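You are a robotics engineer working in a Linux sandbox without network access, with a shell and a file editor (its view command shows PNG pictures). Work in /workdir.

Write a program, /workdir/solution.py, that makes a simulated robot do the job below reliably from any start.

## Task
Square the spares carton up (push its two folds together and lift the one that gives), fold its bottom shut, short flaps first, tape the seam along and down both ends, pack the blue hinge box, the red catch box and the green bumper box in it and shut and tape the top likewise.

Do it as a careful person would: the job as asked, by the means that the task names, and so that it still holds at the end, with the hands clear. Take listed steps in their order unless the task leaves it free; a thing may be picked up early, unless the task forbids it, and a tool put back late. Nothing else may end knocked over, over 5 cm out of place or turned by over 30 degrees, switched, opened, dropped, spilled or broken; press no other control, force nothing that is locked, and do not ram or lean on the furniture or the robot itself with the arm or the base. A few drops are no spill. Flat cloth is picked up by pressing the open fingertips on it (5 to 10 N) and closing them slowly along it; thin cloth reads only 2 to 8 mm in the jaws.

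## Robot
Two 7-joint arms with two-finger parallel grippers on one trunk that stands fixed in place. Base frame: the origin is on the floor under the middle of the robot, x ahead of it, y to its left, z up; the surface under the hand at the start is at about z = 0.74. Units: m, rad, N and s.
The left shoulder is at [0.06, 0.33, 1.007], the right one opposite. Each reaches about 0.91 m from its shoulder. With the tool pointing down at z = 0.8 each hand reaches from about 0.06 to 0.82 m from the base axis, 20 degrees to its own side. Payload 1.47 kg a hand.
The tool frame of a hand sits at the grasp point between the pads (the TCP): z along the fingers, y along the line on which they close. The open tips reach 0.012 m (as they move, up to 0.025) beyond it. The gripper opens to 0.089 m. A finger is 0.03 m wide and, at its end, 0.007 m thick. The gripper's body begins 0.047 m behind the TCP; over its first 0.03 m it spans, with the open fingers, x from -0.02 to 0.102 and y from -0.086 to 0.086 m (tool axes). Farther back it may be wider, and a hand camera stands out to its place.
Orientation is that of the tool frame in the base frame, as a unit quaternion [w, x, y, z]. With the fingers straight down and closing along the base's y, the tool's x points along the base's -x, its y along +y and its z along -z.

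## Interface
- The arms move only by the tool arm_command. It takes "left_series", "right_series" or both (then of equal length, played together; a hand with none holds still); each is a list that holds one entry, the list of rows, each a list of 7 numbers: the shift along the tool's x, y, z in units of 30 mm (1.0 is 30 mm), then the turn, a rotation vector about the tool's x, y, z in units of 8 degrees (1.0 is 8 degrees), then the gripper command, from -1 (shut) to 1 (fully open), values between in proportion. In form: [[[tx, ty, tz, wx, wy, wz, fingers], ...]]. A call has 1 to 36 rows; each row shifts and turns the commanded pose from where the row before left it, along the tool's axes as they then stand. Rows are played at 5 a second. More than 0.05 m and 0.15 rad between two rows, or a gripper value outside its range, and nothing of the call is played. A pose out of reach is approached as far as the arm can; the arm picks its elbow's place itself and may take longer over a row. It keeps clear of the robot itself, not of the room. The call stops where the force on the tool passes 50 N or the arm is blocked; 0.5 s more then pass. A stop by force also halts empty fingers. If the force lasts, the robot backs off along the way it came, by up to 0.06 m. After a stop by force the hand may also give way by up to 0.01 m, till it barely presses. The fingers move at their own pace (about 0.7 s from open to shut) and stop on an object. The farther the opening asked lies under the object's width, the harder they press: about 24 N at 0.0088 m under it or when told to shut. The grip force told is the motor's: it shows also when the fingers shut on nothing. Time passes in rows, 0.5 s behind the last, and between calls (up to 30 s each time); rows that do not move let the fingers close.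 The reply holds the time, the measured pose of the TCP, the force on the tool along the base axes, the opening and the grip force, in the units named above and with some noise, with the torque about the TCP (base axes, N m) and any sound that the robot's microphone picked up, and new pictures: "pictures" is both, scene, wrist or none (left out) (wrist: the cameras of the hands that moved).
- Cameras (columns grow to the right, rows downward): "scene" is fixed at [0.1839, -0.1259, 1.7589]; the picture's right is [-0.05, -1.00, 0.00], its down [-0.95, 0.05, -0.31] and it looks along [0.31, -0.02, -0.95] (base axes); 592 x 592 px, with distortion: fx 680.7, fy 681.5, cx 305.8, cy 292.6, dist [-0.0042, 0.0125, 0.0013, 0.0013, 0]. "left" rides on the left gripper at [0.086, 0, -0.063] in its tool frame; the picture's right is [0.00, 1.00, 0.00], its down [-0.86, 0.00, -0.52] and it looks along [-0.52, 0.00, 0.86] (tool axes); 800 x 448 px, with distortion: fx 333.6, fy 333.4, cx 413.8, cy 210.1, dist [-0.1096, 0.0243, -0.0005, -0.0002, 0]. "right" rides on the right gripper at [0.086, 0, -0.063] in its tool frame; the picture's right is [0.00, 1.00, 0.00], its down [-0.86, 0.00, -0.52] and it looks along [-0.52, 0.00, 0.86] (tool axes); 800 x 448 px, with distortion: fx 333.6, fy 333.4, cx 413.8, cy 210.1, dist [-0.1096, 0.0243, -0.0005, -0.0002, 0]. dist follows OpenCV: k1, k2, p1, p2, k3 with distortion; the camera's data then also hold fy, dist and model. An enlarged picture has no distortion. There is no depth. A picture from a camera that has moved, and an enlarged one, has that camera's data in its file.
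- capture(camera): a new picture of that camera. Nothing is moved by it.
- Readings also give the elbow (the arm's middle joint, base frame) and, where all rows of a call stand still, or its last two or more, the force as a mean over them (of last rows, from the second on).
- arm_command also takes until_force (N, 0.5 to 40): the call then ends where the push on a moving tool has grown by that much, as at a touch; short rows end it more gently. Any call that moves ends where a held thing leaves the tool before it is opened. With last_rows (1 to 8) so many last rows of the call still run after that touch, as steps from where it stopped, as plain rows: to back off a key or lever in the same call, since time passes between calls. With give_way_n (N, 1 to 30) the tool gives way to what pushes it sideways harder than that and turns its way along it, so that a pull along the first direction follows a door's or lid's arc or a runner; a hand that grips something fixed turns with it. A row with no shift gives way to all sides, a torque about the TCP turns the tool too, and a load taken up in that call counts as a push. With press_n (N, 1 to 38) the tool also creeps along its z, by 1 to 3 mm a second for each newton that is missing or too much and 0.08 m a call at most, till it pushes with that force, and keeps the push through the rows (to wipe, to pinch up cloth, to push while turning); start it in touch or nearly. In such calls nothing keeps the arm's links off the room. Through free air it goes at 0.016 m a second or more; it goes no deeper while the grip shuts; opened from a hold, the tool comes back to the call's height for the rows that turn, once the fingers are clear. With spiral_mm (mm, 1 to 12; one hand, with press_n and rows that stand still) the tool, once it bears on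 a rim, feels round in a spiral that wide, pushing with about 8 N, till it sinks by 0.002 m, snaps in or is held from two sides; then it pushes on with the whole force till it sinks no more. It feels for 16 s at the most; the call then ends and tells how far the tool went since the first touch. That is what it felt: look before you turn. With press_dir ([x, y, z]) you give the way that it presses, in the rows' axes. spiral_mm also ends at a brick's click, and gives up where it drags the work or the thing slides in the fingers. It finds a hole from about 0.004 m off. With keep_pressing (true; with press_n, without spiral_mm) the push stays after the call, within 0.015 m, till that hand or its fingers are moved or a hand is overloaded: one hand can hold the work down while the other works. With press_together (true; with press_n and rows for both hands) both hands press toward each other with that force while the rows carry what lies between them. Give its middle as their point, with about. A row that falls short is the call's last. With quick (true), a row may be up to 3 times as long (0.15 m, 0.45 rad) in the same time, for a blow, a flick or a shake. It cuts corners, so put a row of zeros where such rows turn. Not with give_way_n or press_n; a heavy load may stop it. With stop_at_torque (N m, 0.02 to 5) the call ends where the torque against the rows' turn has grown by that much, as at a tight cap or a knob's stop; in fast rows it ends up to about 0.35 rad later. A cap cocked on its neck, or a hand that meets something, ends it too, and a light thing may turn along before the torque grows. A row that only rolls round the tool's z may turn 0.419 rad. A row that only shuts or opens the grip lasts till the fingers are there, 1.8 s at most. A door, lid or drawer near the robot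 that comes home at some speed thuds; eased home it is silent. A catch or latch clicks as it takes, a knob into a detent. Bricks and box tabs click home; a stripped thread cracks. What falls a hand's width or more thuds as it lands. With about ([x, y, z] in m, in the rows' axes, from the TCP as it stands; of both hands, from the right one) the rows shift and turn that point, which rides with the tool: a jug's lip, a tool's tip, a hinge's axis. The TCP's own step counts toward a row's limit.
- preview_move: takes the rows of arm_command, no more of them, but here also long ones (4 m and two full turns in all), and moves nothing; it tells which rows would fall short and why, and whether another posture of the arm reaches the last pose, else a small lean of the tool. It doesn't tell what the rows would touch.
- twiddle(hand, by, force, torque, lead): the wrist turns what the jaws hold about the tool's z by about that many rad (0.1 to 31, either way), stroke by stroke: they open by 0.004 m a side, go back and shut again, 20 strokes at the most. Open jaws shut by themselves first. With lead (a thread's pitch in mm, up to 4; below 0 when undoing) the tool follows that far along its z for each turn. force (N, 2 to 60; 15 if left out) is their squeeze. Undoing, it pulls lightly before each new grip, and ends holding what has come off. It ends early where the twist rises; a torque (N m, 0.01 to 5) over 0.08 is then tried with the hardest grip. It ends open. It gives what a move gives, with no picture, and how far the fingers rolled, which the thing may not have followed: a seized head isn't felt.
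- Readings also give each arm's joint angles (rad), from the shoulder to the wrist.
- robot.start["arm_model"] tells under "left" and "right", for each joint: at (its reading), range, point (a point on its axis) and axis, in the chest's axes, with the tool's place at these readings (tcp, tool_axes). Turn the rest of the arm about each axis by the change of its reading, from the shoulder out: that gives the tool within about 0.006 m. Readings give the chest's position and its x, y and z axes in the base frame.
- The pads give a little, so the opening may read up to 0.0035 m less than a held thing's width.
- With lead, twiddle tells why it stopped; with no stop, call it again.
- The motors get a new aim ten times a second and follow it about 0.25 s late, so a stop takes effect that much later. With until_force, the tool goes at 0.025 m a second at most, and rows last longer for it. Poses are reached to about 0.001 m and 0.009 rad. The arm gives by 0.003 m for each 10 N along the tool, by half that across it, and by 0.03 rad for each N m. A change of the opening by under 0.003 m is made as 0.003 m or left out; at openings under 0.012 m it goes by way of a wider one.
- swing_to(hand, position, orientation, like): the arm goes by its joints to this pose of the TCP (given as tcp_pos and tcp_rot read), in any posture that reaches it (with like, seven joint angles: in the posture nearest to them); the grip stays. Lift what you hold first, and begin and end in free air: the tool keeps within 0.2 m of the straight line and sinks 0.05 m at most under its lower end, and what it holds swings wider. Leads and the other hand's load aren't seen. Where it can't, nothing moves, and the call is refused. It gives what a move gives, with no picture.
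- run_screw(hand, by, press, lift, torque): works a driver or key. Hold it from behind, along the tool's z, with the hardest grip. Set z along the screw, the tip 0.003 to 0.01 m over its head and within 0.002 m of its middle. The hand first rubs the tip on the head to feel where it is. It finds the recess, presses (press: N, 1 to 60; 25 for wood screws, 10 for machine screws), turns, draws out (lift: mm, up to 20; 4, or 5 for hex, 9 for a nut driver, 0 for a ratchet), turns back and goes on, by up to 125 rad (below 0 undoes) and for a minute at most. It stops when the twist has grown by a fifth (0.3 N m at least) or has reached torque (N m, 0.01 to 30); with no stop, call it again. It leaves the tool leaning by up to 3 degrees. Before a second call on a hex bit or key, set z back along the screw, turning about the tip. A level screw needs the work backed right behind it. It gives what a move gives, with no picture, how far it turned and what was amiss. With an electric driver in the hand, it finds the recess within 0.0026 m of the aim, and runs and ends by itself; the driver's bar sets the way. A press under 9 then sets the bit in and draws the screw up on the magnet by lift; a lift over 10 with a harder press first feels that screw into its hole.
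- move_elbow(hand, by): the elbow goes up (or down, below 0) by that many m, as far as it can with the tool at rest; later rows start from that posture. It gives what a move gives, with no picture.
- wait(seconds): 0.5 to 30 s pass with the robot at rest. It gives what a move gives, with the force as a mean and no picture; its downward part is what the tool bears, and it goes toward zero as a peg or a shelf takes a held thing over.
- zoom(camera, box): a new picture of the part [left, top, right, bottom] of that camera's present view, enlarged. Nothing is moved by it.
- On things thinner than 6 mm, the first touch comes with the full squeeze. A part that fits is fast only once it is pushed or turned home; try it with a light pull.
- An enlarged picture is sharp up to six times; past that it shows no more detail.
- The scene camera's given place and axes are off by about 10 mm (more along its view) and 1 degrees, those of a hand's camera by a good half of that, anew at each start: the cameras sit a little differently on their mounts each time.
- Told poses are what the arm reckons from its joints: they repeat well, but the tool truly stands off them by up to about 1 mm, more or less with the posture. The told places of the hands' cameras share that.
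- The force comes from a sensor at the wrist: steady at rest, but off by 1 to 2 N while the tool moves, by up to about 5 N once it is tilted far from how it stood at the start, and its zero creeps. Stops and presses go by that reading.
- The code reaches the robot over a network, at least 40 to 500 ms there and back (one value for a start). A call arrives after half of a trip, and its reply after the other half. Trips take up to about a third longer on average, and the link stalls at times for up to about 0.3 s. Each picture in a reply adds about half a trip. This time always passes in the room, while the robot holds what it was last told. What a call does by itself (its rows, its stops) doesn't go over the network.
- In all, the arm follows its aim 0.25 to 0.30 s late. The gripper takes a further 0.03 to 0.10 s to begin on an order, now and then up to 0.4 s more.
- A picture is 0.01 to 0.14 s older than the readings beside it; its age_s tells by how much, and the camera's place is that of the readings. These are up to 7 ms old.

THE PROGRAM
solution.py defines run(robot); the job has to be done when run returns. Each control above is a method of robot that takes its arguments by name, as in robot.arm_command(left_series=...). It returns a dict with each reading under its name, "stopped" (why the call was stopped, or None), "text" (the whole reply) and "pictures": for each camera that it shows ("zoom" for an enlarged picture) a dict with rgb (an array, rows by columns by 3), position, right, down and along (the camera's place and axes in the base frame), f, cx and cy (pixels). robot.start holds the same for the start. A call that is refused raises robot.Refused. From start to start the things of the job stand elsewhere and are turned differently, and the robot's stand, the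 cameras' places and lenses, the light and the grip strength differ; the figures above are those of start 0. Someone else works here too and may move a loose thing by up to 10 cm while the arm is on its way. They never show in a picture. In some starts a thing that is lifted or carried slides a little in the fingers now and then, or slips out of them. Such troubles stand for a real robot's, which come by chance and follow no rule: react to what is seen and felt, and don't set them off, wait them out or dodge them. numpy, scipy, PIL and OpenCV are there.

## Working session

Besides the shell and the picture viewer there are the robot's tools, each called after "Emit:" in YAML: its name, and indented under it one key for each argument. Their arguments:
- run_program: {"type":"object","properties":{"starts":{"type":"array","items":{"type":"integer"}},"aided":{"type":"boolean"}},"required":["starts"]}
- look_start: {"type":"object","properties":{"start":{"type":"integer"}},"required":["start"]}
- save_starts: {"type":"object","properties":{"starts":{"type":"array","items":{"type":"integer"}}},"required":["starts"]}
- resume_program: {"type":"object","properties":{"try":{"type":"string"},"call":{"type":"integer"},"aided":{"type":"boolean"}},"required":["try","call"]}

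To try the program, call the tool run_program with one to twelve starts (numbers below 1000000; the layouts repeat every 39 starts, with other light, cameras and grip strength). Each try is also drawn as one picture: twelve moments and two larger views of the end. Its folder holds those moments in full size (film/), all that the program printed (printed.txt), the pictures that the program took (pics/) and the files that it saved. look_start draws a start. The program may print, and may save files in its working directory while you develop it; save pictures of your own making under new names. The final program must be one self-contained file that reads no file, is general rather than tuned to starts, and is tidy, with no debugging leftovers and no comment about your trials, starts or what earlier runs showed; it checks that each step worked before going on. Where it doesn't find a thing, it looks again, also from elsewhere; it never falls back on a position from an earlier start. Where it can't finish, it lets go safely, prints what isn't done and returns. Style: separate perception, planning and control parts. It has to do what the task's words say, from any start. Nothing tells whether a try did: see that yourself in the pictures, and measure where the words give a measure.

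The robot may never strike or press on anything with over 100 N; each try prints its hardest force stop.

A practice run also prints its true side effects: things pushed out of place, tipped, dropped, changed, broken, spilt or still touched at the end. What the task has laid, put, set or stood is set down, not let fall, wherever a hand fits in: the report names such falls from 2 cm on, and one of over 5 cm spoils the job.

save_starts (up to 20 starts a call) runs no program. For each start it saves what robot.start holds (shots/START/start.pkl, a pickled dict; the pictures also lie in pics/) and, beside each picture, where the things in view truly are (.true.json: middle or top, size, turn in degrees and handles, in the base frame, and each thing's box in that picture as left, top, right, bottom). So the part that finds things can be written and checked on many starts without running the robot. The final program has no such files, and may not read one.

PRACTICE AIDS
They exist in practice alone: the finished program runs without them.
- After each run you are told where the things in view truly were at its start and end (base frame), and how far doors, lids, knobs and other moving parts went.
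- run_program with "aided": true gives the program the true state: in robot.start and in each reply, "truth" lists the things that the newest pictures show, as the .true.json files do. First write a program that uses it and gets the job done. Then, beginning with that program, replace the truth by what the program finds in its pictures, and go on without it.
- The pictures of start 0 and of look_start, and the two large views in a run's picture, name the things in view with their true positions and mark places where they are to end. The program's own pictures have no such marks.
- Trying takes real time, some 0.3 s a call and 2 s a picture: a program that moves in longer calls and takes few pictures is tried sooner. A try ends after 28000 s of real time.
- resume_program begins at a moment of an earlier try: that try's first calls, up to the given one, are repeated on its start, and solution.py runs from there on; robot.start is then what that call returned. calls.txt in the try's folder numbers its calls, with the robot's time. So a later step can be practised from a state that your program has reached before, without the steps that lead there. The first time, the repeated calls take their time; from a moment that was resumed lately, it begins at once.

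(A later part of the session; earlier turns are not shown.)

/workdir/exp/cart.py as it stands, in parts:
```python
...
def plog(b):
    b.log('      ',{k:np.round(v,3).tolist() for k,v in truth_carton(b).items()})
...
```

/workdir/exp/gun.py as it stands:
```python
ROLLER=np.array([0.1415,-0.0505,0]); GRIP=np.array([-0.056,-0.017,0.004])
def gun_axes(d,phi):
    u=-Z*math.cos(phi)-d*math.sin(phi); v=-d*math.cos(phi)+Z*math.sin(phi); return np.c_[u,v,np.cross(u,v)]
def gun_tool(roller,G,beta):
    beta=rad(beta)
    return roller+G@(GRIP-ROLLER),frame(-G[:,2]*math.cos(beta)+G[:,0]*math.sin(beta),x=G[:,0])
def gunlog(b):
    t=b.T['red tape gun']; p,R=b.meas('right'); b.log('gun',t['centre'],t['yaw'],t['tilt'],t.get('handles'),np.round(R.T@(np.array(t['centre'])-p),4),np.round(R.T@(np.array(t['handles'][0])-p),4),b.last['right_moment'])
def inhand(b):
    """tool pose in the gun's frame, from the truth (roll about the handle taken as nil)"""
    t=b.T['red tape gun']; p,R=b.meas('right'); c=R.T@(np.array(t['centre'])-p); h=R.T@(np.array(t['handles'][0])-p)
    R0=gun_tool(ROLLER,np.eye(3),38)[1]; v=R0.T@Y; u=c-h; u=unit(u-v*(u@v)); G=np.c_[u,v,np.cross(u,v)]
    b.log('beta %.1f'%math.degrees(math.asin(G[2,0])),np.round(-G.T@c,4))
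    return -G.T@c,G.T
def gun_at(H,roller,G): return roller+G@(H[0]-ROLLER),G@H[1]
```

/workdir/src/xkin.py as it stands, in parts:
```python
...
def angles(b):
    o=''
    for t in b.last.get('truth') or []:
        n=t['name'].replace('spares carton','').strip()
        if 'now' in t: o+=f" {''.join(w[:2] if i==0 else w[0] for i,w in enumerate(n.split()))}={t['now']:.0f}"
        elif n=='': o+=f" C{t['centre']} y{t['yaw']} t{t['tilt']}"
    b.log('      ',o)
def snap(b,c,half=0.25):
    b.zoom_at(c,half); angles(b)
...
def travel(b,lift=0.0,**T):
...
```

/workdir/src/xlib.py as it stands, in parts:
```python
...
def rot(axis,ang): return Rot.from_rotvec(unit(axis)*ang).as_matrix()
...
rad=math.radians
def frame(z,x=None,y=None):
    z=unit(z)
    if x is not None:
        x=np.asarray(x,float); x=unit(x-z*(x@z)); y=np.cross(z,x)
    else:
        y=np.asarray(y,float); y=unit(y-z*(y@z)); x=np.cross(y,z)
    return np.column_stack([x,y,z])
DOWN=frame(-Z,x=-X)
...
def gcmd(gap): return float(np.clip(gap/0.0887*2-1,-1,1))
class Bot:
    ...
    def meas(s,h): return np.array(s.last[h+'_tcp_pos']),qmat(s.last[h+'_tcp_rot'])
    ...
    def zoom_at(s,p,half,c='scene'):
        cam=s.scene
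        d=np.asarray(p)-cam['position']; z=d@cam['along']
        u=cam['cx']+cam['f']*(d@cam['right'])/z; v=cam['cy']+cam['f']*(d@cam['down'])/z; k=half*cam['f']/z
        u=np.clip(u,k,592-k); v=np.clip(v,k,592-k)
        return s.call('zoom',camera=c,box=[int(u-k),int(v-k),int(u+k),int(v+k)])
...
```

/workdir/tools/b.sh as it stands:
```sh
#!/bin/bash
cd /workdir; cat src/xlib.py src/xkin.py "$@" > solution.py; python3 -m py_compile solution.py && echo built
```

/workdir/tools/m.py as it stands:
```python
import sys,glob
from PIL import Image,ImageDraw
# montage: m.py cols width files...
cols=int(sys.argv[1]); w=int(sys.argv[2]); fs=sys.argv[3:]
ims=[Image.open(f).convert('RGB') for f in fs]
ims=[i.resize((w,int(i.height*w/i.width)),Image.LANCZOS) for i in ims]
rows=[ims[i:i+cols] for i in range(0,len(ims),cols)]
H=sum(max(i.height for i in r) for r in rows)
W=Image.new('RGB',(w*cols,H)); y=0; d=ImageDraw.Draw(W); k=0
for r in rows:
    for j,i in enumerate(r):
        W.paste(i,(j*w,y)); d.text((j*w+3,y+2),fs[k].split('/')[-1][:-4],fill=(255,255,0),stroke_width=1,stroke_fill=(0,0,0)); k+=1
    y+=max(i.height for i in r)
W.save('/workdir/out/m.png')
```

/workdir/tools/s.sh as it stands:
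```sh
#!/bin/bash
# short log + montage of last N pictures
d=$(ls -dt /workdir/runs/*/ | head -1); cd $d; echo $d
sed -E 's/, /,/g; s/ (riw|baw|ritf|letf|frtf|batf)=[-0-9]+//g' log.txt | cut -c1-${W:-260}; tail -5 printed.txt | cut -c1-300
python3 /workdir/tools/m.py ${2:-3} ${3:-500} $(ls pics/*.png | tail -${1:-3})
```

```bash
cd /workdir; cat runs/029_start1/log.txt | cut -c1-140; sed -n '/^def go/,$p' runs/029_start1/solution.py; cat runs/030_start1/log.txt | cut -c1-140;  sed -n '/^def go/,$p' runs/030_start1/solution.py
```

```text
beta 47.8 [-0.0629 -0.0175  0.0006]
[2] 0.03 |l F 2.0,6.8,20.5 g90.8 |r e-4,-5,-0 F -3.8,-8.5,-5.8 g22.0
[3] 0.08 |l e4,1,0 F 5.3,7.3,19.7 g90.0 |r e-6,-4,1 F -7.9,-8.2,-6.4 g29.2
   !! heard: snap
[4] 0.15 |l e4,-0,-0 F 1.8,0.5,20.3 g90.8 |r F 1.6,-0.5,-5.2 g22.0
        C[0.376, -0.141, 0.861] y-132.0 t90 ribf=90 babf=90 frbf=90 riw=87 baw=93 lebf=90 lew=87 frtf=1
[6]  |l e4,-0,-1 F 1.5,0.8,20.7 g90.8 |r F 1.7,-0.7,-5.0 g22.0
        C[0.376, -0.141, 0.861] y-132.0 t90 ribf=90 babf=90 frbf=90 riw=87 baw=93 lebf=90 lew=87 frtf=1
   !! stopped in row 5 (left hand): the held thing left the tool
        C[0.376, -0.141, 0.861] y-132.0 t90 ribf=90 babf=90 frbf=90 lebf=90 riw=87 baw=93 lew=87 frtf=1
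        C[0.376, -0.141, 0.861] y-132.0 t90 lebf=90 frbf=90 lew=87 babf=90 ribf=90 baw=93 letf=0 frtf=1 riw=87
def go(b):
    c=np.array([.4302,-.192,.9137]); d=rot(Z,rad(-131.5))@X; en=np.cross(Z,d); b.B=np.c_[d,en,Z]
    H=inhand(b)
    T=lambda s,z,phi,w=0:gun_at(H,c+d*s+Z*z+en*w,gun_axes(d,rad(phi)))
    for w in (.03,.08,.15):
        b.go(right=T(-.055+w*.7,.03,15,w),v=.05,hold=3); b.st(w)
    snap(b,c-d*.04,.14)
    b.go(right=T(.15,.0,25,.25),v=.08,hold=3); b.st()
    snap(b,c-d*.04,.14)
    p,R=b.cmd['left']; b.go(left=[(p+Z*.03,None),(p+Z*.08,None)],v=.05,hold=2); snap(b,c-d*.04,.14)
    travel(b,left=look_pose(c-d*.22-en*.12+Z*.15,c-d*.06,-Z)); b.cap('left');  snap(b,c-d*.04,.14)
beta 47.8 [-0.0629 -0.0175  0.0006]
[2] on |r e-0,0,4 F 1.7,-0.6,3.1 g22.0
   !! heard: rip stopped in row 4 (left hand): the held thing left the tool
   !! heard: snap, thud stopped in row 9 (right hand): the held thing left the tool
[6] -0.035 |r e-3,-5,4 F 1.7,-0.6,-1.2 g0.0
[7] -0.015 |r e-3,-5,2 F 1.5,-0.8,-0.8 g0.0
[8] 0.005 |r e-3,-5,1 F 1.4,-0.7,-1.0 g0.0
[9] 0.025 |r e-5,-5,-1 F 1.1,-0.8,-1.0 g0.0
[10] 0.045 |r e-5,-5,-3 F 1.4,-0.8,-0.9 g0.0
[11] 0.065 |r e-6,-6,-4 F 1.2,-0.9,-0.9 g0.0
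[12] 0.085 |r e-6,-6,-5 F 1.0,-0.8,-0.8 g0.0
beta -36.3 [0.0036 0.1255 0.3713]
[14]  |l F -0.4,-0.0,-0.9 |r e-6,-6,-5 F 1.4,-1.1,-1.0 g0.0
        C[0.276, -0.186, 0.861] y-147.0 t90 lew=87 lebf=90 ribf=90 babf=90 frbf=90 baw=93 frtf=0
[16] 0 |r e-7,-6,-6 F 0.9,-0.7,-0.8 g0.0
[17] 30 |r e-7,-7,-6 F 1.0,-1.0,-0.9 g0.0
[18] 60 |r e-6,-6,-6 F 1.4,-0.9,-0.7 g0.0
[19] 90 |r e-7,-7,-6 F 1.4,-0.9,-0.5 g0.0
[20] -0.015 |r e-7,-6,-6 F 1.6,-0.7,-0.7 g0.0
[21] -0.03 |r e-8,-7,-6 F 1.3,-1.0,-0.9 g0.0
[22] -0.045 |r e-8,-8,-5 F 1.4,-1.1,-0.8 g0.0
[23] -0.06 |r e-8,-8,-6 F 1.3,-0.9,-0.4 g0.0
[24] 60 |r e-8,-8,-6 F 1.2,-0.7,-0.8 g0.0
[25] 50 |r e-7,-7,-5 F 1.2,-1.1,-1.1 g0.0
[26] 45 |r e-7,-7,-4 F 1.4,-0.8,-1.2 g0.0
[27] 40 |r e-6,-7,-4 F 1.3,-0.9,-1.1 g0.0
[28] 35 |r e-6,-7,-3 F 1.5,-0.8,-1.0 g0.0
def go(b):
    c=np.array([.4302,-.192,.9137]); d=rot(Z,rad(-131.5))@X; en=np.cross(Z,d); b.B=np.c_[d,en,Z]
    H=inhand(b)
    T=lambda s,z,phi,w=0:gun_at(H,c+d*s+Z*z+en*w,gun_axes(d,rad(phi)))
    st=lambda t:b.st(t,['right'])
    b.go(right=[T(-.055,.02,5),T(-.055,.007,5)],v=.05,hold=2); st('on')
    p,R=b.meas('left'); b.go(left=[(p+Z*.03,None,1),(p+Z*.06+Y*.12,None,1),(p+Z*.06+Y*.25+X*.1,None,1)],v=.15)
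    for s,phi in ((-.035,10),(-.015,20),(.005,30),(.025,40),(.045,50),(.065,60),(.085,65)):
        b.go(right=T(s,.006,phi),v=.04,w=.3,hold=2); st(s)
    inhand(b)
    m=-en*math.cos(rad(60))-d*math.sin(rad(60)); R=lean(-m,rad(20))
    L=lambda z,g=.088:(c-d*.05+Z*(z+.005)-R[:,2]*tipd(g),R,gcmd(g))
    travel(b,left=L(.06)); b.go(left=[L(.01),L(-.014)],v=.05,hold=2); b.st(); snap(b,c,.18)
    for a in (0,30,60,90):
        b.go(right=T(.098+.010*math.sin(rad(a)),-.003+.011*math.cos(rad(a)),70),v=.03,hold=3); st(a)
    for z in (-.015,-.03,-.045,-.06):
        b.go(right=T(.107,z,70),v=.03,hold=3); st(z)
    for phi in (60,50,45,40,35):
        b.go(right=T(.116,-.06,phi),v=.03,w=.2,hold=3); st(phi)
```

View /workdir/out/m.png

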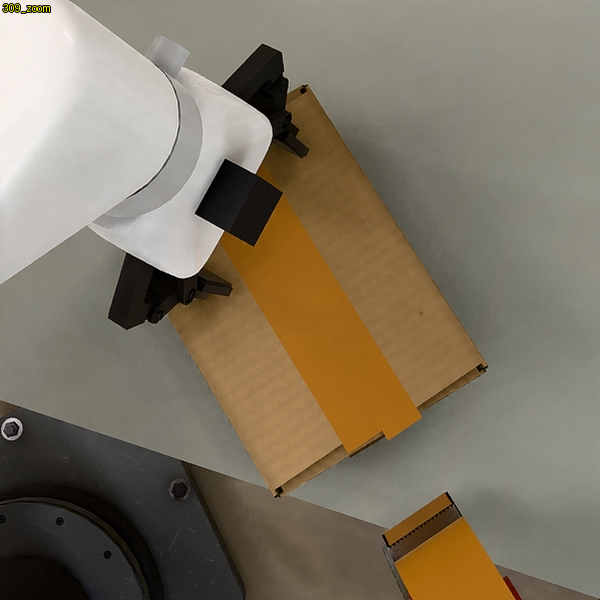

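```bash
cd /workdir; cat > exp/e9.py <<'EOF'
def go(b):
    c=np.array([.436,-.1865,.9137]); d=rot(Z,rad(-130))@X; en=np.cross(Z,d); b.B=np.c_[d,en,Z]
    b.grip['right']=-1.
    H=inhand(b)
    T=lambda s,z,phi,w=0:gun_at(H,c+d*s+Z*z+en*w,gun_axes(d,rad(phi)))
    def st(t):
        b.st(t,['right'])
        if b.last['right_finger_gap']<.01: raise SystemExit
    for s,z,phi in ((.122,-.065,45),(.122,-.08,45),(.12,-.085,42),(.118,-.085,39),(.116,-.085,39),(.118,-.095,42),(.118,-.105,42),(.125,-.06,35),(.125,-.06,25),(.135,-.05,15),(.14,-.05,5),(.15,-.05,0),(.17,-.03,0),(.19,-.03,0),(.21,-.03,0)):
        b.go(right=T(s,z,phi),v=.03,w=.2,hold=2); st((s,z,phi))
    snap(b,c,.18)
EOF
tools/b.sh exp/gun.py exp/cart.py exp/e9.py
```

```text
built
```

Emit:
resume_program:
  try: "032_start1"
  call: 238
  aided: true

```text
start 1: the program ran to its end; ended at 474 s after 17 calls; force stops 0; side effects: spares carton back bottom is still touched; spares carton front bottom is still touched; spares tape gun is still touched; picture: runs/034_start1/film.png
truly, at the start (base frame, m): spares carton middle [0.59, -0.112, 0.742], turned -78.0 degrees; blue hinge box middle [0.642, 0.242, 0.758], turned -125.0 degrees; spares carton inside top [0.546, -0.121, 0.813], turned -78.0 degrees; red catch box middle [0.759, 0.272, 0.759], turned 149.0 degrees; green bumper box middle [0.694, 0.061, 0.754], turned 129.0 degrees; spares carton back bottom flap middle [0.534, -0.267, 0.751], turned to 0.0 degrees (shut 90.0, open 0.0); spares carton front bottom flap middle [0.505, -0.13, 0.742], turned to 0.0 degrees (shut 90.0, open 0.0); spares carton left bottom flap middle [0.503, -0.099, 0.748], turned to 0.0 degrees (shut 90.0, open 0.0); spares carton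 back wall middle [0.618, -0.249, 0.751], turned to 178.0 degrees (shut 90.0, open 0.0); spares carton left wall middle [0.584, -0.083, 0.748], turned to 2.0 degrees (shut 90.0, open 0.0); spares carton left top flap middle [0.664, -0.066, 0.748], turned to 0.0 degrees (shut 90.0, open 0.0); spares carton back top flap middle [0.703, -0.231, 0.751], turned to 0.0 degrees (shut 90.0, open 0.0); spares carton front top flap middle [0.674, -0.094, 0.742], turned to 0.0 degrees (shut 90.0, open 0.0)
truly, at the end (base frame, m): spares carton middle [0.39, -0.138, 0.861], turned -129.0 degrees; blue hinge box middle [0.642, 0.242, 0.758], turned -125.0 degrees; spares carton inside top [0.445, -0.183, 0.906], turned -129.0 degrees; red catch box middle [0.759, 0.272, 0.759], turned 149.0 degrees; green bumper box middle [0.694, 0.061, 0.754], turned 129.0 degrees; spares carton left bottom flap middle [0.484, -0.134, 0.908], turned to 90.3 degrees (shut 90.0, open 0.0); spares carton front bottom flap middle [0.417, -0.16, 0.912], turned to 90.3 degrees (shut 90.0, open 0.0); spares carton back bottom flap middle [0.469, -0.211, 0.912], turned to 90.3 degrees (shut 90.0, open 0.0); spares carton left wall middle [0.508, -0.107, 0.861], turned to 87.2 degrees (shut 90.0, open 0.0); red tape gun middle [0.336, -0.307, 1.025], turned -30.0 degrees; spares carton back wall middle [0.496, -0.234, 0.861], turned to 92.8 degrees (shut 90.0, open 0.0); spares carton right bottom flap middle [0.402, -0.238, 0.908], turned to 90.1 degrees (shut 90.0, open 0.0); spares carton left top flap middle [0.508, -0.107, 0.779], turned to 0.0 degrees (shut 90.0, open 0.0); spares carton right wall middle [0.378, -0.264, 0.861], turned to 87.2 degrees (shut 90.0, open 0.0); spares carton front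 top flap middle [0.389, -0.137, 0.775], turned to -1.2 degrees (shut 90.0, open 0.0)
truly, parts that move: spares carton back bottom flap turns from 90 (shut) to 0 (open) degrees: 0 at the start, 0 to 90.4 on the way, 90.3 at the end; spares carton front bottom flap turns from 90 (shut) to 0 (open) degrees: 0 at the start, 0 to 90.3 on the way, 90.3 at the end; spares carton left bottom flap turns from 90 (shut) to 0 (open) degrees: 0 at the start, 0 to 90.3 on the way, 90.3 at the end; spares carton back wall turns from 90 (shut) to 0 (open) degrees: 178 at the start, 92.8 to 178 on the way, 92.8 at the end; spares carton left wall turns from 90 (shut) to 0 (open) degrees: 2 at the start, 2 to 87.2 on the way, 87.2 at the end; spares carton left top flap turns from 90 (shut) to 0 (open) degrees: 0 at the start, 0 to 0 on the way, 0 at the end; spares carton back top flap turns from 90 (shut) to 0 (open) degrees: 0 at the start, 0 to 0 on the way, 0 at the end; spares carton front top flap turns from 90 (shut) to 0 (open) degrees: 0 at the start, -2.5 to 0 on the way, -1.2 at the end
```

```bash
cd /workdir; tools/s.sh 1 1 600
```

```text
/workdir/runs/034_start1/
beta 47.4 [-0.0629 -0.0169  0.0004]
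[2] (0.122,-0.065,45) |r e-2,-1,-2 F 2.1,-0.8,-5.4 g22.0
[3] (0.122,-0.08,45) |r F 6.6,-1.0,-2.6 g22.0
[4] (0.12,-0.085,42) |r F 13.0,-1.6,0.5 g22.0
[5] (0.118,-0.085,39) |r e3,1,2 F 17.6,-1.4,3.3 g22.4
[6] (0.116,-0.085,39) |r e3,1,1 F 17.1,-1.3,3.7 g22.4
[7] (0.118,-0.095,42) |r F 12.6,-1.0,0.8 g22.4
[8] (0.118,-0.105,42) |r e3,1,2 F 17.5,-1.6,2.9 g22.0
[9] (0.125,-0.06,35) |r e-2,-1,-2 F 1.3,-0.8,-5.2 g22.0
[10] (0.125,-0.06,25) |r F 7.5,-0.7,-0.9 g22.0
[11] (0.135,-0.05,15) |r e-2,-1,-0 F 1.9,-0.5,-4.8 g22.0
[12] (0.14,-0.05,5) |r e-0,-0,5 F 9.1,-1.7,8.7 g22.4
[13] (0.15,-0.05,0) |r e-1,0,7 F 8.5,-1.5,11.7 g22.4
[14] (0.17,-0.03,0) |r F 1.7,-0.6,-5.6 g22.0
[15] (0.19,-0.03,0) |r e-2,-0,-0 F 1.7,-0.4,-5.5 g22.0
   !! heard: snap
[16] (0.21,-0.03,0) |r e-2,-1,-1 F 1.6,-0.8,-5.6 g22.0
        C[0.39,-0.138,0.861] y-129.0 t90 lebf=90 frbf=90 babf=90 lew=87 ribf=90
```

```bash
cd /workdir; cat > exp/e9.py <<'EOF'
def go(b):
    c=np.array([.436,-.1865,.9137]); d=rot(Z,rad(-130))@X; en=np.cross(Z,d); b.B=np.c_[d,en,Z]
    b.grip['right']=-1.
    H=inhand(b)
    T=lambda s,z,phi,w=0:gun_at(H,c+d*s+Z*z+en*w,gun_axes(d,rad(phi)))
    def st(t):
        b.st(t,['right'])
        if b.last['right_finger_gap']<.01: raise SystemExit
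    for s,z,phi in ((.135,-.05,35),(.135,-.04,20),(.127,-.04,20),(.122,-.04,20),(.118,-.04,20),(.114,-.04,20),(.118,-.048,20),(.135,-.04,20),(.135,-.02,5),(.128,-.02,5),(.122,-.02,5),(.118,-.02,5),(.16,-.02,5),(.19,-.02,5),(.22,-.02,5)):
        b.go(right=T(s,z,phi),v=.03,w=.2,hold=2); st((s,z,phi))
    snap(b,c,.18)
EOF
tools/b.sh exp/gun.py exp/cart.py exp/e9.py
```

```text
built
```

Emit:
resume_program:
  try: "032_start1"
  call: 238
  aided: true

```text
start 1: the program ran to its end; ended at 472 s after 17 calls; force stops 0; side effects: spares carton back bottom is still touched; spares carton front bottom is still touched; spares tape gun is still touched; picture: runs/035_start1/film.png
truly, at the start (base frame, m): spares carton middle [0.59, -0.112, 0.742], turned -78.0 degrees; blue hinge box middle [0.642, 0.242, 0.758], turned -125.0 degrees; spares carton inside top [0.546, -0.121, 0.813], turned -78.0 degrees; red catch box middle [0.759, 0.272, 0.759], turned 149.0 degrees; green bumper box middle [0.694, 0.061, 0.754], turned 129.0 degrees; spares carton back bottom flap middle [0.534, -0.267, 0.751], turned to 0.0 degrees (shut 90.0, open 0.0); spares carton front bottom flap middle [0.505, -0.13, 0.742], turned to 0.0 degrees (shut 90.0, open 0.0); spares carton left bottom flap middle [0.503, -0.099, 0.748], turned to 0.0 degrees (shut 90.0, open 0.0); spares carton back wall middle [0.618, -0.249, 0.751], turned to 178.0 degrees (shut 90.0, open 0.0); spares carton left wall middle [0.584, -0.083, 0.748], turned to 2.0 degrees (shut 90.0, open 0.0); spares carton left top flap middle [0.664, -0.066, 0.748], turned to 0.0 degrees (shut 90.0, open 0.0); spares carton back top flap middle [0.703, -0.231, 0.751], turned to 0.0 degrees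 (shut 90.0, open 0.0); spares carton front top flap middle [0.674, -0.094, 0.742], turned to 0.0 degrees (shut 90.0, open 0.0)
truly, at the end (base frame, m): spares carton middle [0.384, -0.143, 0.861], turned -130.0 degrees; blue hinge box middle [0.642, 0.242, 0.758], turned -125.0 degrees; spares carton inside top [0.438, -0.189, 0.906], turned -130.0 degrees; red catch box middle [0.759, 0.272, 0.759], turned 149.0 degrees; green bumper box middle [0.694, 0.061, 0.754], turned 129.0 degrees; spares carton left bottom flap middle [0.478, -0.14, 0.908], turned to 90.0 degrees (shut 90.0, open 0.0); spares carton front bottom flap middle [0.411, -0.166, 0.912], turned to 90.3 degrees (shut 90.0, open 0.0); spares carton back bottom flap middle [0.462, -0.218, 0.912], turned to 90.3 degrees (shut 90.0, open 0.0); spares carton left wall middle [0.502, -0.114, 0.861], turned to 87.2 degrees (shut 90.0, open 0.0); red tape gun middle [0.32, -0.323, 1.039], turned 54.0 degrees; spares carton back wall middle [0.489, -0.241, 0.861], turned to 92.8 degrees (shut 90.0, open 0.0); spares carton right bottom flap middle [0.395, -0.243, 0.908], turned to 90.0 degrees (shut 90.0, open 0.0); spares carton left top flap middle [0.502, -0.114, 0.779], turned to 0.0 degrees (shut 90.0, open 0.0); spares carton right wall middle [0.371, -0.27, 0.861], turned to 87.2 degrees (shut 90.0, open 0.0); spares carton front top flap middle [0.382, -0.142, 0.775], turned to -2.4 degrees (shut 90.0, open 0.0)
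truly, parts that move: spares carton back bottom flap turns from 90 (shut) to 0 (open) degrees: 0 at the start, 0 to 90.4 on the way, 90.3 at the end; spares carton front bottom flap turns from 90 (shut) to 0 (open) degrees: 0 at the start, 0 to 90.3 on the way, 90.3 at the end; spares carton left bottom flap turns from 90 (shut) to 0 (open) degrees: 0 at the start, 0 to 90.1 on the way, 90 at the end; spares carton back wall turns from 90 (shut) to 0 (open) degrees: 178 at the start, 92.8 to 178 on the way, 92.8 at the end; spares carton left wall turns from 90 (shut) to 0 (open) degrees: 2 at the start, 2 to 87.2 on the way, 87.2 at the end; spares carton left top flap turns from 90 (shut) to 0 (open) degrees: 0 at the start, 0 to 0 on the way, 0 at the end; spares carton back top flap turns from 90 (shut) to 0 (open) degrees: 0 at the start, 0 to 0 on the way, 0 at the end; spares carton front top flap turns from 90 (shut) to 0 (open) degrees: 0 at the start, -2.7 to 0 on the way, -2.4 at the end
```

```bash
cd /workdir; tools/s.sh 1 1 600
```

```text
/workdir/runs/035_start1/
beta 47.4 [-0.0629 -0.0169  0.0004]
[2] (0.135,-0.05,35) |r e-2,-1,-2 F 1.5,-0.8,-5.4 g22.0
[3] (0.135,-0.04,20) |r F 1.5,-0.7,-5.4 g22.0
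   !! heard: snap
[4] (0.127,-0.04,20) |r F 5.4,-1.0,-3.9 g22.0
[5] (0.122,-0.04,20) |r F 7.0,-1.2,-3.7 g22.8
[6] (0.118,-0.04,20) |r F 8.8,-2.2,-0.3 g23.6
[7] (0.114,-0.04,20) |r e1,-1,2 F 10.0,-1.7,1.4 g24.4
[8] (0.118,-0.048,20) |r e1,0,5 F 12.3,-1.9,9.6 g24.8
[9] (0.135,-0.04,20) |r e-2,-1,-0 F 1.5,-0.6,-5.0 g22.0
[10] (0.135,-0.02,5) |r F 4.1,-0.7,-4.8 g22.0
[11] (0.128,-0.02,5) |r F 6.6,-1.2,-3.1 g22.4
[12] (0.122,-0.02,5) |r F 6.7,-1.7,-3.1 g23.2
[13] (0.118,-0.02,5) |r e1,-1,2 F 6.9,-2.0,-1.7 g24.0
[14] (0.16,-0.02,5) |r F 1.6,-0.6,-5.4 g22.0
[15] (0.19,-0.02,5) |r F 1.4,-0.5,-5.6 g22.0
[16] (0.22,-0.02,5) |r F 1.5,-0.3,-5.2 g22.0
        C[0.384,-0.143,0.861] y-130.0 t90 lebf=90 frbf=90 babf=90 lew=87 ribf=90
```

```bash
cd /workdir
cat > exp/e10.py <<'EOF'
def go(b):
    c=np.array([.4415,-.1765,.9137]); d=rot(Z,rad(-131))@X; en=np.cross(Z,d); b.B=np.c_[d,en,Z]
    b.grip['right']=-1.
    H=inhand(b); plog(b)
    T=lambda s,z,phi,w=0:gun_at(H,c+d*s+Z*z+en*w,gun_axes(d,rad(phi)))
    def st(t):
        b.st(t)
        if b.last['right_finger_gap']<.01: raise SystemExit
    b.go(right=T(-.14,-.045,0),v=.05)
    p,R=b.meas('left'); b.go(left=[(p+Z*.07,None),(p+Z*.08-en*.1,None,-1)],v=.1); snap(b,c,.2)
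    z=en*math.sin(rad(40))-Z*math.cos(rad(40))
    R=frame(z,x=-d)
    L=lambda w,h:(c+en*w+Z*h-R[:,2]*.024,R,-1)
    travel(b,left=L(-.06,.06)); b.go(left=[L(-.05,.02),L(-.05,-.012)],v=.04,hold=3); st('held'); snap(b,c,.2)
    for s in (-.120,-.115,-.111):
        b.go(right=T(s,-.045,0),v=.03,hold=2); st(s)
    for z in (-.025,-.005):
        b.go(right=T(-.111,z,0),v=.03,hold=2); st(z)
    b.go(right=[T(-.125,0,0),T(-.125,.07,5),T(-.092,.07,10)],v=.08,hold=2); st('up'); snap(b,c,.2)
    for z in (.03,.012,.006):
        b.go(right=T(-.092,z,10),v=.04,hold=2); st(z); angles(b)
    for s,phi in ((-.05,20),(0,35),(.05,50),(.094,58)):
        b.go(right=T(s,.006,phi),v=.04,w=.3,hold=2); st(s)
    snap(b,c,.2)
EOF
tools/b.sh exp/gun.py exp/cart.py exp/e10.py
```

```text
built
```

Emit:
resume_program:
  try: "023_start1"
  call: 137
  aided: true

```text
start 1: the program ran to its end; ended at 302 s after 23 calls; force stops 0; side effects: spares carton front bottom is still touched; spares tape gun is still touched; picture: runs/036_start1/film.png
truly, at the start (base frame, m): spares carton middle [0.59, -0.112, 0.742], turned -78.0 degrees; blue hinge box middle [0.642, 0.242, 0.758], turned -125.0 degrees; spares carton inside top [0.546, -0.121, 0.813], turned -78.0 degrees; red catch box middle [0.759, 0.272, 0.759], turned 149.0 degrees; green bumper box middle [0.694, 0.061, 0.754], turned 129.0 degrees; spares carton back bottom flap middle [0.534, -0.267, 0.751], turned to 0.0 degrees (shut 90.0, open 0.0); spares carton front bottom flap middle [0.505, -0.13, 0.742], turned to 0.0 degrees (shut 90.0, open 0.0); spares carton left bottom flap middle [0.503, -0.099, 0.748], turned to 0.0 degrees (shut 90.0, open 0.0); spares carton back wall middle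 [0.618, -0.249, 0.751], turned to 178.0 degrees (shut 90.0, open 0.0); spares carton left wall middle [0.584, -0.083, 0.748], turned to 2.0 degrees (shut 90.0, open 0.0); spares carton left top flap middle [0.664, -0.066, 0.748], turned to 0.0 degrees (shut 90.0, open 0.0); spares carton back top flap middle [0.703, -0.231, 0.751], turned to 0.0 degrees (shut 90.0, open 0.0); spares carton front top flap middle [0.674, -0.094, 0.742], turned to 0.0 degrees (shut 90.0, open 0.0)
truly, at the end (base frame, m): spares carton middle [0.387, -0.129, 0.861], turned -129.0 degrees; blue hinge box middle [0.642, 0.242, 0.758], turned -125.0 degrees; spares carton inside top [0.442, -0.174, 0.906], turned -129.0 degrees; red catch box middle [0.759, 0.272, 0.759], turned 149.0 degrees; green bumper box middle [0.694, 0.061, 0.754], turned 129.0 degrees; spares carton front bottom flap middle [0.414, -0.151, 0.912], turned to 90.3 degrees (shut 90.0, open 0.0); red tape gun middle [0.319, -0.317, 1.04], turned 49.0 degrees; spares carton left bottom flap middle [0.482, -0.124, 0.908], turned to 90.0 degrees (shut 90.0, open 0.0); spares carton right bottom flap middle [0.399, -0.228, 0.908], turned to 90.0 degrees (shut 90.0, open 0.0); spares carton back bottom flap middle [0.467, -0.201, 0.912], turned to 90.3 degrees (shut 90.0, open 0.0); spares carton left wall middle [0.506, -0.097, 0.861], turned to 88.2 degrees (shut 90.0, open 0.0); spares carton right wall middle [0.376, -0.255, 0.861], turned to 88.2 degrees (shut 90.0, open 0.0); spares carton back wall middle [0.495, -0.223, 0.861], turned to 91.8 degrees (shut 90.0, open 0.0); spares carton front top flap middle [0.386, -0.128, 0.775], turned to -0.8 degrees (shut 90.0, open 0.0); spares carton right top flap middle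 [0.376, -0.255, 0.779], turned to -0.0 degrees (shut 90.0, open 0.0)
truly, parts that move: spares carton back bottom flap turns from 90 (shut) to 0 (open) degrees: 0 at the start, 0 to 90.3 on the way, 90.3 at the end; spares carton front bottom flap turns from 90 (shut) to 0 (open) degrees: 0 at the start, 0 to 90.3 on the way, 90.3 at the end; spares carton left bottom flap turns from 90 (shut) to 0 (open) degrees: 0 at the start, 0 to 90 on the way, 90 at the end; spares carton back wall turns from 90 (shut) to 0 (open) degrees: 178 at the start, 91.2 to 178 on the way, 91.8 at the end; spares carton left wall turns from 90 (shut) to 0 (open) degrees: 2 at the start, 2 to 88.8 on the way, 88.2 at the end; spares carton left top flap turns from 90 (shut) to 0 (open) degrees: 0 at the start, 0 to 0 on the way, 0 at the end; spares carton back top flap turns from 90 (shut) to 0 (open) degrees: 0 at the start, 0 to 0 on the way, 0 at the end; spares carton front top flap turns from 90 (shut) to 0 (open) degrees: 0 at the start, -1.1 to 0.6 on the way, -0.8 at the end
```

```bash
cd /workdir; tools/s.sh 4 2 600
```

```text
/workdir/runs/036_start1/
beta 48.8 [-0.0599 -0.018   0.001 ]
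       {'ft': [0.389,-0.127,0.811],'fb': [0.389,-0.127,0.912],'bb': [0.493,-0.226,0.912],'lb': [0.51,-0.101,0.908],'rb': [0.372,-0.251,0.908]}
   !! stopped in row 4 (left hand): the held thing left the tool
        C[0.386,-0.127,0.861] y-129.0 t90 frbf=51 ribf=88 babf=50 lebf=88 lew=88
[7] held |l e0,4,14 F -1.9,-1.3,20.9 g0.0 |r F 1.8,-0.3,-4.8 g22.0
        C[0.387,-0.128,0.861] y-129.0 t90 frbf=90 lebf=90 ribf=90 babf=50 lew=88
[9] -0.12 |l e0,4,14 F -2.0,-0.9,20.7 g0.0 |r F 1.6,-0.3,-4.8 g22.0
[10] -0.115 |l e0,4,14 F -2.0,-0.6,20.7 g0.0 |r F 0.5,-0.5,-4.9 g22.0
[11] -0.111 |l e0,4,14 F -1.7,-0.7,21.1 g0.0 |r F -1.0,-0.1,-4.7 g22.0
[12] -0.025 |l e0,4,14 F -1.8,-0.7,20.5 g0.0 |r F -1.2,-0.3,-4.4 g22.0
[13] -0.005 |l e0,4,14 F -1.7,-0.4,20.6 g0.0 |r F -0.9,-0.2,-4.5 g22.0
[14] up |l e0,4,14 F -1.7,-0.2,20.5 g0.0 |r F 1.7,-0.5,-4.8 g22.0
        C[0.387,-0.129,0.861] y-129.0 t90 frbf=90 lebf=90 ribf=90 babf=50 lew=88
[16] 0.03 |l e0,4,14 F -1.7,0.5,20.3 g0.0 |r F 1.7,-1.4,-2.1 g22.0
        C[0.387,-0.129,0.861] y-129.0 t90 frbf=90 lebf=90 ribf=90 babf=75 lew=88
[17] 0.012 |l e0,4,14 F -1.9,0.2,20.3 g0.0 |r F 1.7,-0.3,-1.7 g22.0
        C[0.387,-0.129,0.861] y-129.0 t90 frbf=90 lebf=90 ribf=90 babf=90 lew=88
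   !! heard: rip
[18] 0.006 |l e0,4,14 F -1.9,0.5,20.1 g0.0 |r e-0,-0,6 F 2.1,-0.3,6.3 g22.0
        C[0.387,-0.129,0.861] y-129.0 t90 frbf=90 lebf=90 ribf=90 babf=90 lew=88
   !! heard: rip
[19] -0.05 |l e0,4,14 F -1.8,0.1,20.3 g0.0 |r e-1,0,5 F 0.9,-0.1,5.1 g22.0
   !! heard: rip,rip
[20] 0 |l e0,4,14 F -1.6,-0.2,20.4 g0.0 |r e-1,-0,3 F 0.6,-0.3,2.5 g22.0
   !! heard: rip,rip
[21] 0.05 |l e1,4,14 F -1.3,0.0,20.3 g0.0 |r e0,-1,2 F 0.7,-0.5,1.9 g22.0
   !! heard: rip,rip
[22] 0.094 |l e1,4,14 F -1.6,-0.2,20.4 g0.0 |r e-0,-1,2 F 1.5,-0.2,0.6 g22.0
        C[0.387,-0.129,0.861] y-129.0 t90 frbf=90 lebf=90 ribf=90 babf=90 lew=88
```

View /workdir/out/m.png

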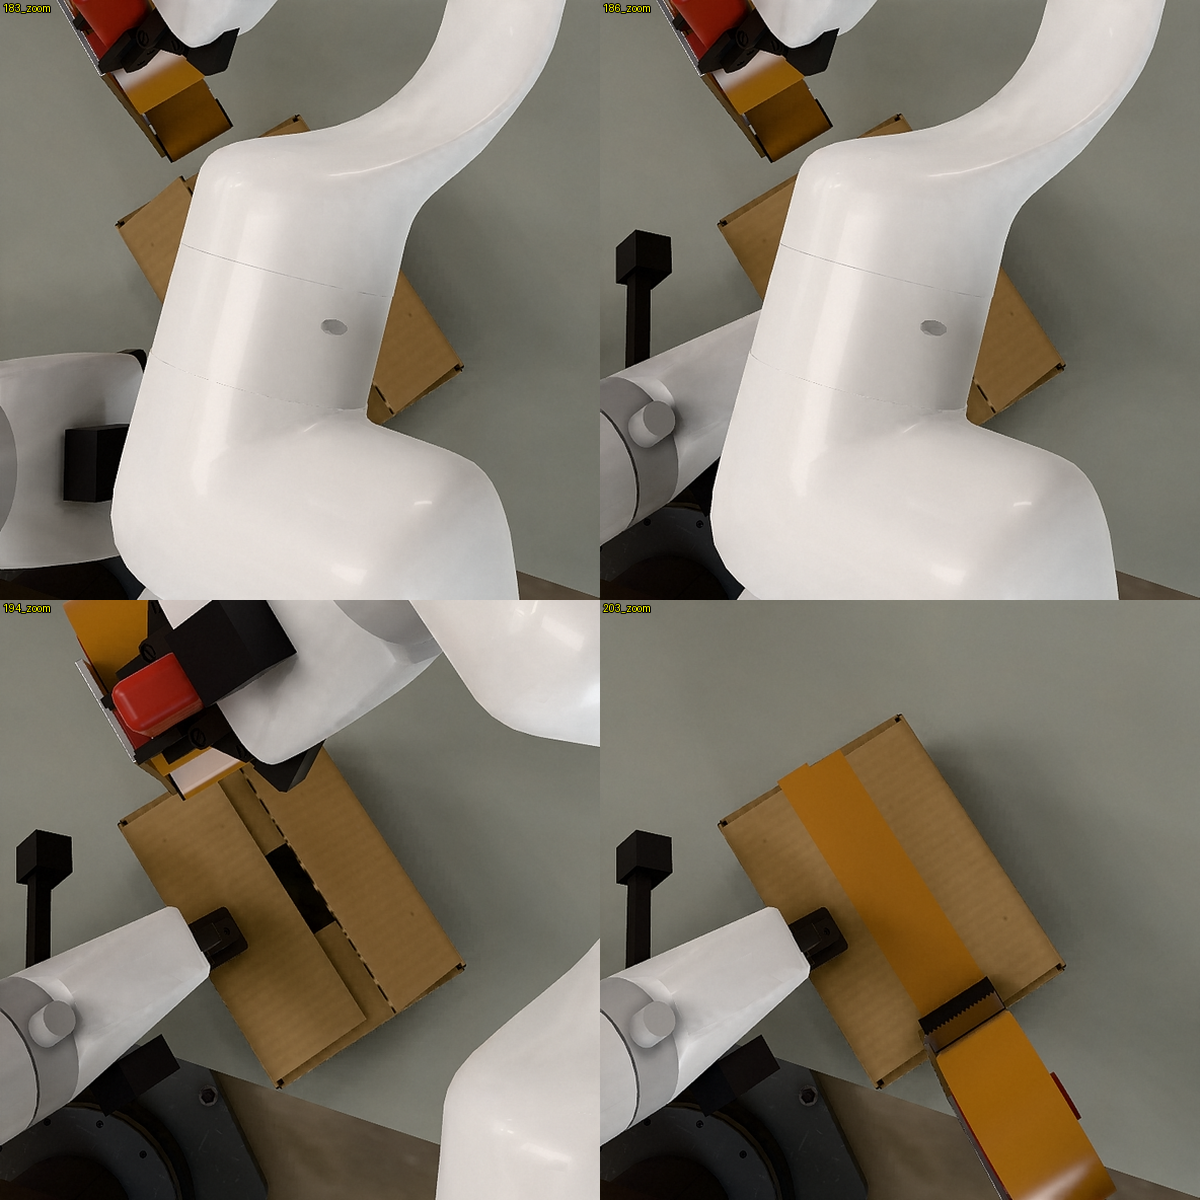

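```bash
cd /workdir; cat > exp/e10.py <<'EOF'
def go(b):
    c=np.array([.441,-.176,.9137]); d=rot(Z,rad(-129.5))@X; en=np.cross(Z,d); b.B=np.c_[d,en,Z]
    b.grip['right']=-1.
    H=inhand(b); plog(b)
    T=lambda s,z,phi,w=0:gun_at(H,c+d*s+Z*z+en*w,gun_axes(d,rad(phi)))
    def st(t):
        b.st(t)
        if b.last['right_finger_gap']<.01: raise SystemExit
    b.go(right=[T(-.125,-.045,0),T(-.125,-.075,0)],v=.05)
    for s in (-.112,-.108,-.106):
        b.go(right=T(s,-.075,0),v=.03,hold=2); st(s)
    for z in (-.065,-.055,-.045,-.035,-.025,-.015,-.005):
        b.go(right=T(-.106,z,0),v=.03,hold=2); st(z)
    b.go(right=[T(-.125,0,0),T(-.125,.065,5),T(-.092,.065,10)],v=.08,hold=2); st('up')
    for z in (.012,.006):
        b.go(right=T(-.092,z,10),v=.04,hold=2); st(z); angles(b)
    for s,phi in ((-.05,20),(0,35),(.05,50),(.094,58)):
        b.go(right=T(s,.006,phi),v=.04,w=.3,hold=2); st(s)
    b.go(right=[T(.105,.018,58),T(.125,.012,58),T(.128,-.008,58)],v=.04,w=.3,hold=2); st('out')
    for s in (.116,.112,.108):
        b.go(right=T(s,-.008,58),v=.03,hold=2); st(s)
    for z in (-.018,-.028,-.038,-.048,-.058):
        b.go(right=T(.108,z,58),v=.03,hold=2); st(z)
    b.go(right=[T(.125,-.05,58),T(.135,-.04,30)],v=.05,w=.4,hold=2); st('tilt')
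    for s in (.128,.124,.120,.116):
        b.go(right=T(s,-.04,30),v=.03,hold=2); st(s)
    b.go(right=T(.16,-.02,30),v=.05,hold=2); st('off')
    snap(b,c,.2)
EOF
tools/b.sh exp/gun.py exp/cart.py exp/e10.py
```

```text
built
```

Emit:
resume_program:
  try: "036_start1"
  call: 146
  aided: true

```text
start 1: the program ran to its end; ended at 335 s after 35 calls; force stops 0; side effects: spares carton front bottom is still touched; spares tape gun is still touched; picture: runs/037_start1/film.png
truly, at the start (base frame, m): spares carton middle [0.59, -0.112, 0.742], turned -78.0 degrees; blue hinge box middle [0.642, 0.242, 0.758], turned -125.0 degrees; spares carton inside top [0.546, -0.121, 0.813], turned -78.0 degrees; red catch box middle [0.759, 0.272, 0.759], turned 149.0 degrees; green bumper box middle [0.694, 0.061, 0.754], turned 129.0 degrees; spares carton back bottom flap middle [0.534, -0.267, 0.751], turned to 0.0 degrees (shut 90.0, open 0.0); spares carton front bottom flap middle [0.505, -0.13, 0.742], turned to 0.0 degrees (shut 90.0, open 0.0); spares carton left bottom flap middle [0.503, -0.099, 0.748], turned to 0.0 degrees (shut 90.0, open 0.0); spares carton back wall middle [0.618, -0.249, 0.751], turned to 178.0 degrees (shut 90.0, open 0.0); spares carton left wall middle [0.584, -0.083, 0.748], turned to 2.0 degrees (shut 90.0, open 0.0); spares carton left top flap middle [0.664, -0.066, 0.748], turned to 0.0 degrees (shut 90.0, open 0.0); spares carton back top flap middle [0.703, -0.231, 0.751], turned to 0.0 degrees (shut 90.0, open 0.0); spares carton front top flap middle [0.674, -0.094, 0.742], turned to 0.0 degrees (shut 90.0, open 0.0)
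truly, at the end (base frame, m): spares carton middle [0.387, -0.129, 0.861], turned -129.0 degrees; blue hinge box middle [0.642, 0.242, 0.758], turned -125.0 degrees; spares carton inside top [0.442, -0.174, 0.906], turned -129.0 degrees; red catch box middle [0.759, 0.272, 0.759], turned 149.0 degrees; green bumper box middle [0.694, 0.061, 0.754], turned 129.0 degrees; spares carton front bottom flap middle [0.414, -0.151, 0.912], turned to 90.3 degrees (shut 90.0, open 0.0); red tape gun middle [0.322, -0.32, 1.042], turned 50.0 degrees; spares carton left bottom flap middle [0.481, -0.125, 0.908], turned to 90.0 degrees (shut 90.0, open 0.0); spares carton right bottom flap middle [0.399, -0.229, 0.908], turned to 90.0 degrees (shut 90.0, open 0.0); spares carton back bottom flap middle [0.466, -0.202, 0.912], turned to 90.1 degrees (shut 90.0, open 0.0); spares carton left wall middle [0.505, -0.098, 0.861], turned to 87.3 degrees (shut 90.0, open 0.0); spares carton right wall middle [0.376, -0.256, 0.861], turned to 87.3 degrees (shut 90.0, open 0.0); spares carton back wall middle [0.494, -0.225, 0.861], turned to 92.7 degrees (shut 90.0, open 0.0); spares carton front top flap middle [0.386, -0.128, 0.775], turned to -0.8 degrees (shut 90.0, open 0.0)
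truly, parts that move: spares carton back bottom flap turns from 90 (shut) to 0 (open) degrees: 0 at the start, 0 to 90.3 on the way, 90.1 at the end; spares carton front bottom flap turns from 90 (shut) to 0 (open) degrees: 0 at the start, 0 to 90.3 on the way, 90.3 at the end; spares carton left bottom flap turns from 90 (shut) to 0 (open) degrees: 0 at the start, 0 to 90 on the way, 90 at the end; spares carton back wall turns from 90 (shut) to 0 (open) degrees: 178 at the start, 91.2 to 178 on the way, 92.7 at the end; spares carton left wall turns from 90 (shut) to 0 (open) degrees: 2 at the start, 2 to 88.8 on the way, 87.3 at the end; spares carton left top flap turns from 90 (shut) to 0 (open) degrees: 0 at the start, 0 to 0 on the way, 0 at the end; spares carton back top flap turns from 90 (shut) to 0 (open) degrees: 0 at the start, 0 to 0 on the way, 0 at the end; spares carton front top flap turns from 90 (shut) to 0 (open) degrees: 0 at the start, -1 to 0.6 on the way, -0.8 at the end
```

```bash
cd /workdir; tools/s.sh 1 1 600
```

```text
/workdir/runs/037_start1/
beta 49.3 [-0.0606 -0.0168  0.001 ]
       {'ft': [0.387,-0.129,0.811],'fb': [0.387,-0.129,0.912],'bb': [0.495,-0.223,0.912],'lb': [0.506,-0.097,0.908],'rb': [0.376,-0.254,0.908]}
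[3] -0.112 |l F -1.7,-0.4,20.6 g0.0 |r F -0.7,-0.3,-4.7 g22.0
[4] -0.108 |l F -1.7,-0.5,20.6 g0.0 |r F -1.9,-0.0,-5.1 g22.0
[5] -0.106 |l F -1.8,-0.2,20.5 g0.0 |r e-2,0,0 F -2.0,-0.6,-4.9 g22.0
[6] -0.065 |l F -1.6,-0.6,20.7 g0.0 |r e-2,0,0 F -1.9,-0.2,-4.6 g22.0
[7] -0.055 |l F -1.6,-0.4,20.5 g0.0 |r e-2,0,0 F -2.1,-0.3,-4.6 g22.0
   !! heard: rip
[8] -0.045 |l F -1.6,-0.4,20.5 g0.0 |r e-2,1,0 F -1.7,-0.1,-4.8 g22.0
[9] -0.035 |l F -1.6,-0.4,20.8 g0.0 |r e-2,0,0 F -2.0,-0.1,-4.3 g22.0
   !! heard: rip
[10] -0.025 |l F -1.6,-0.3,20.7 g0.0 |r e-2,1,-0 F -1.7,-0.6,-5.0 g22.0
   !! heard: rip
[11] -0.015 |l F -1.5,-0.4,20.7 g0.0 |r e-2,0,0 F -2.1,-0.1,-4.6 g22.0
[12] -0.005 |l F -1.5,-0.5,20.6 g0.0 |r e-2,0,0 F -1.9,-0.2,-5.4 g22.0
[13] up |l F -1.8,-0.3,20.5 g0.0 |r F 1.6,-0.4,-4.7 g22.0
[14] 0.012 |l F -1.3,0.6,20.2 g0.0 |r F 1.3,-0.5,-2.1 g22.0
        C[0.387,-0.129,0.861] y-130.0 t90 frbf=90 lebf=90 ribf=90 babf=89 lew=87
   !! heard: rip
[15] 0.006 |l F -1.4,0.7,19.9 g0.0 |r e0,-0,5 F 2.2,-0.5,6.1 g22.0
        C[0.387,-0.129,0.861] y-130.0 t90 frbf=90 lebf=90 ribf=90 babf=90 lew=87
   !! heard: rip
[16] -0.05 |l F -1.5,-0.1,20.3 g0.0 |r e-1,-0,4 F 0.4,-0.5,4.5 g22.0
   !! heard: rip,rip
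[17] 0 |l F -1.2,0.3,20.2 g0.0 |r e-0,-0,3 F 0.8,-0.3,2.2 g22.0
   !! heard: rip,rip
[18] 0.05 |l F -1.3,0.1,20.4 g0.0 |r F 1.0,-0.6,2.0 g22.0
   !! heard: rip,rip
[19] 0.094 |l F -1.6,0.1,20.3 g0.0 |r F 1.1,-0.9,0.2 g22.0
[20] out |l F -1.5,-0.2,20.3 g0.0 |r F 1.6,-0.6,-4.7 g22.0
[21] 0.116 |l F -1.4,0.1,20.4 g0.0 |r F 2.9,-0.4,-4.5 g22.0
   !! heard: rip
[22] 0.112 |l F -1.7,-0.1,20.4 g0.0 |r F 5.8,-0.4,-4.6 g22.0
[23] 0.108 |l F -1.7,0.2,20.4 g0.0 |r e3,-1,0 F 8.2,-0.6,-4.1 g22.8
   !! heard: rip
[24] -0.018 |l F -1.5,0.1,20.2 g0.0 |r e2,-0,-0 F 7.5,-0.9,-4.5 g22.8
[25] -0.028 |l F -1.6,0.4,20.2 g0.0 |r e2,-0,0 F 7.4,-1.0,-4.4 g22.8
   !! heard: rip
[26] -0.038 |l F -1.6,0.1,20.2 g0.0 |r e2,-0,0 F 7.5,-0.9,-4.1 g22.8
[27] -0.048 |l F -1.5,0.1,20.2 g0.0 |r e2,-0,1 F 6.9,-0.8,-4.3 g22.8
[28] -0.058 |l F -1.8,0.2,20.3 g0.0 |r e2,-0,1 F 6.9,-0.8,-4.2 g22.8
[29] tilt |l F -1.6,-0.4,20.5 g0.0 |r F 1.8,-0.5,-4.8 g22.0
[30] 0.128 |l F -1.7,-0.2,20.4 g0.0 |r F 2.0,-0.5,-5.0 g22.0
[31] 0.124 |l F -1.5,-0.2,20.4 g0.0 |r F 1.8,-0.3,-4.9 g22.0
   !! heard: snap
[32] 0.12 |l F -1.5,-0.2,20.3 g0.0 |r F 2.9,-0.6,-4.8 g22.0
[33] 0.116 |l F -1.5,0.4,20.1 g0.0 |r F 6.2,-1.2,-3.4 g22.0
[34] off |l F -1.5,-0.2,20.1 g0.0 |r F 1.4,-0.6,-5.1 g22.0
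        C[0.387,-0.129,0.861] y-129.0 t90 frbf=90 lebf=90 ribf=90 babf=90 lew=87
```

```bash
cd /workdir
cat > exp/e11.py <<'EOF'
def go(b):
    cam=b.scene; al=np.array(cam['along']); ri=np.array(cam['right']); dn=np.array(cam['down'])
    p=np.array(cam['position'])+al*.75+ri*(-.05)
    travel(b,left=(np.array([.35,.4,1.1]),DOWN))
    out=[]
    for x,g in ((-dn,.055),(-al,.055),(-al,0.0),(-al,.0887),(al,.043)):
        R=frame(-ri,x=x)
        travel(b,right=(p,R,gcmd(g))); b.go(right=(p,R,gcmd(g)),hold=4)
        r=b.zoom_at(p+ri*.09,.15); z=r['pictures']['zoom']
        out.append((z,b.meas('right'),g))
    pickle.dump(out,open('hand.pkl','wb'))
EOF
tools/b.sh exp/e11.py
```

```text
built
```

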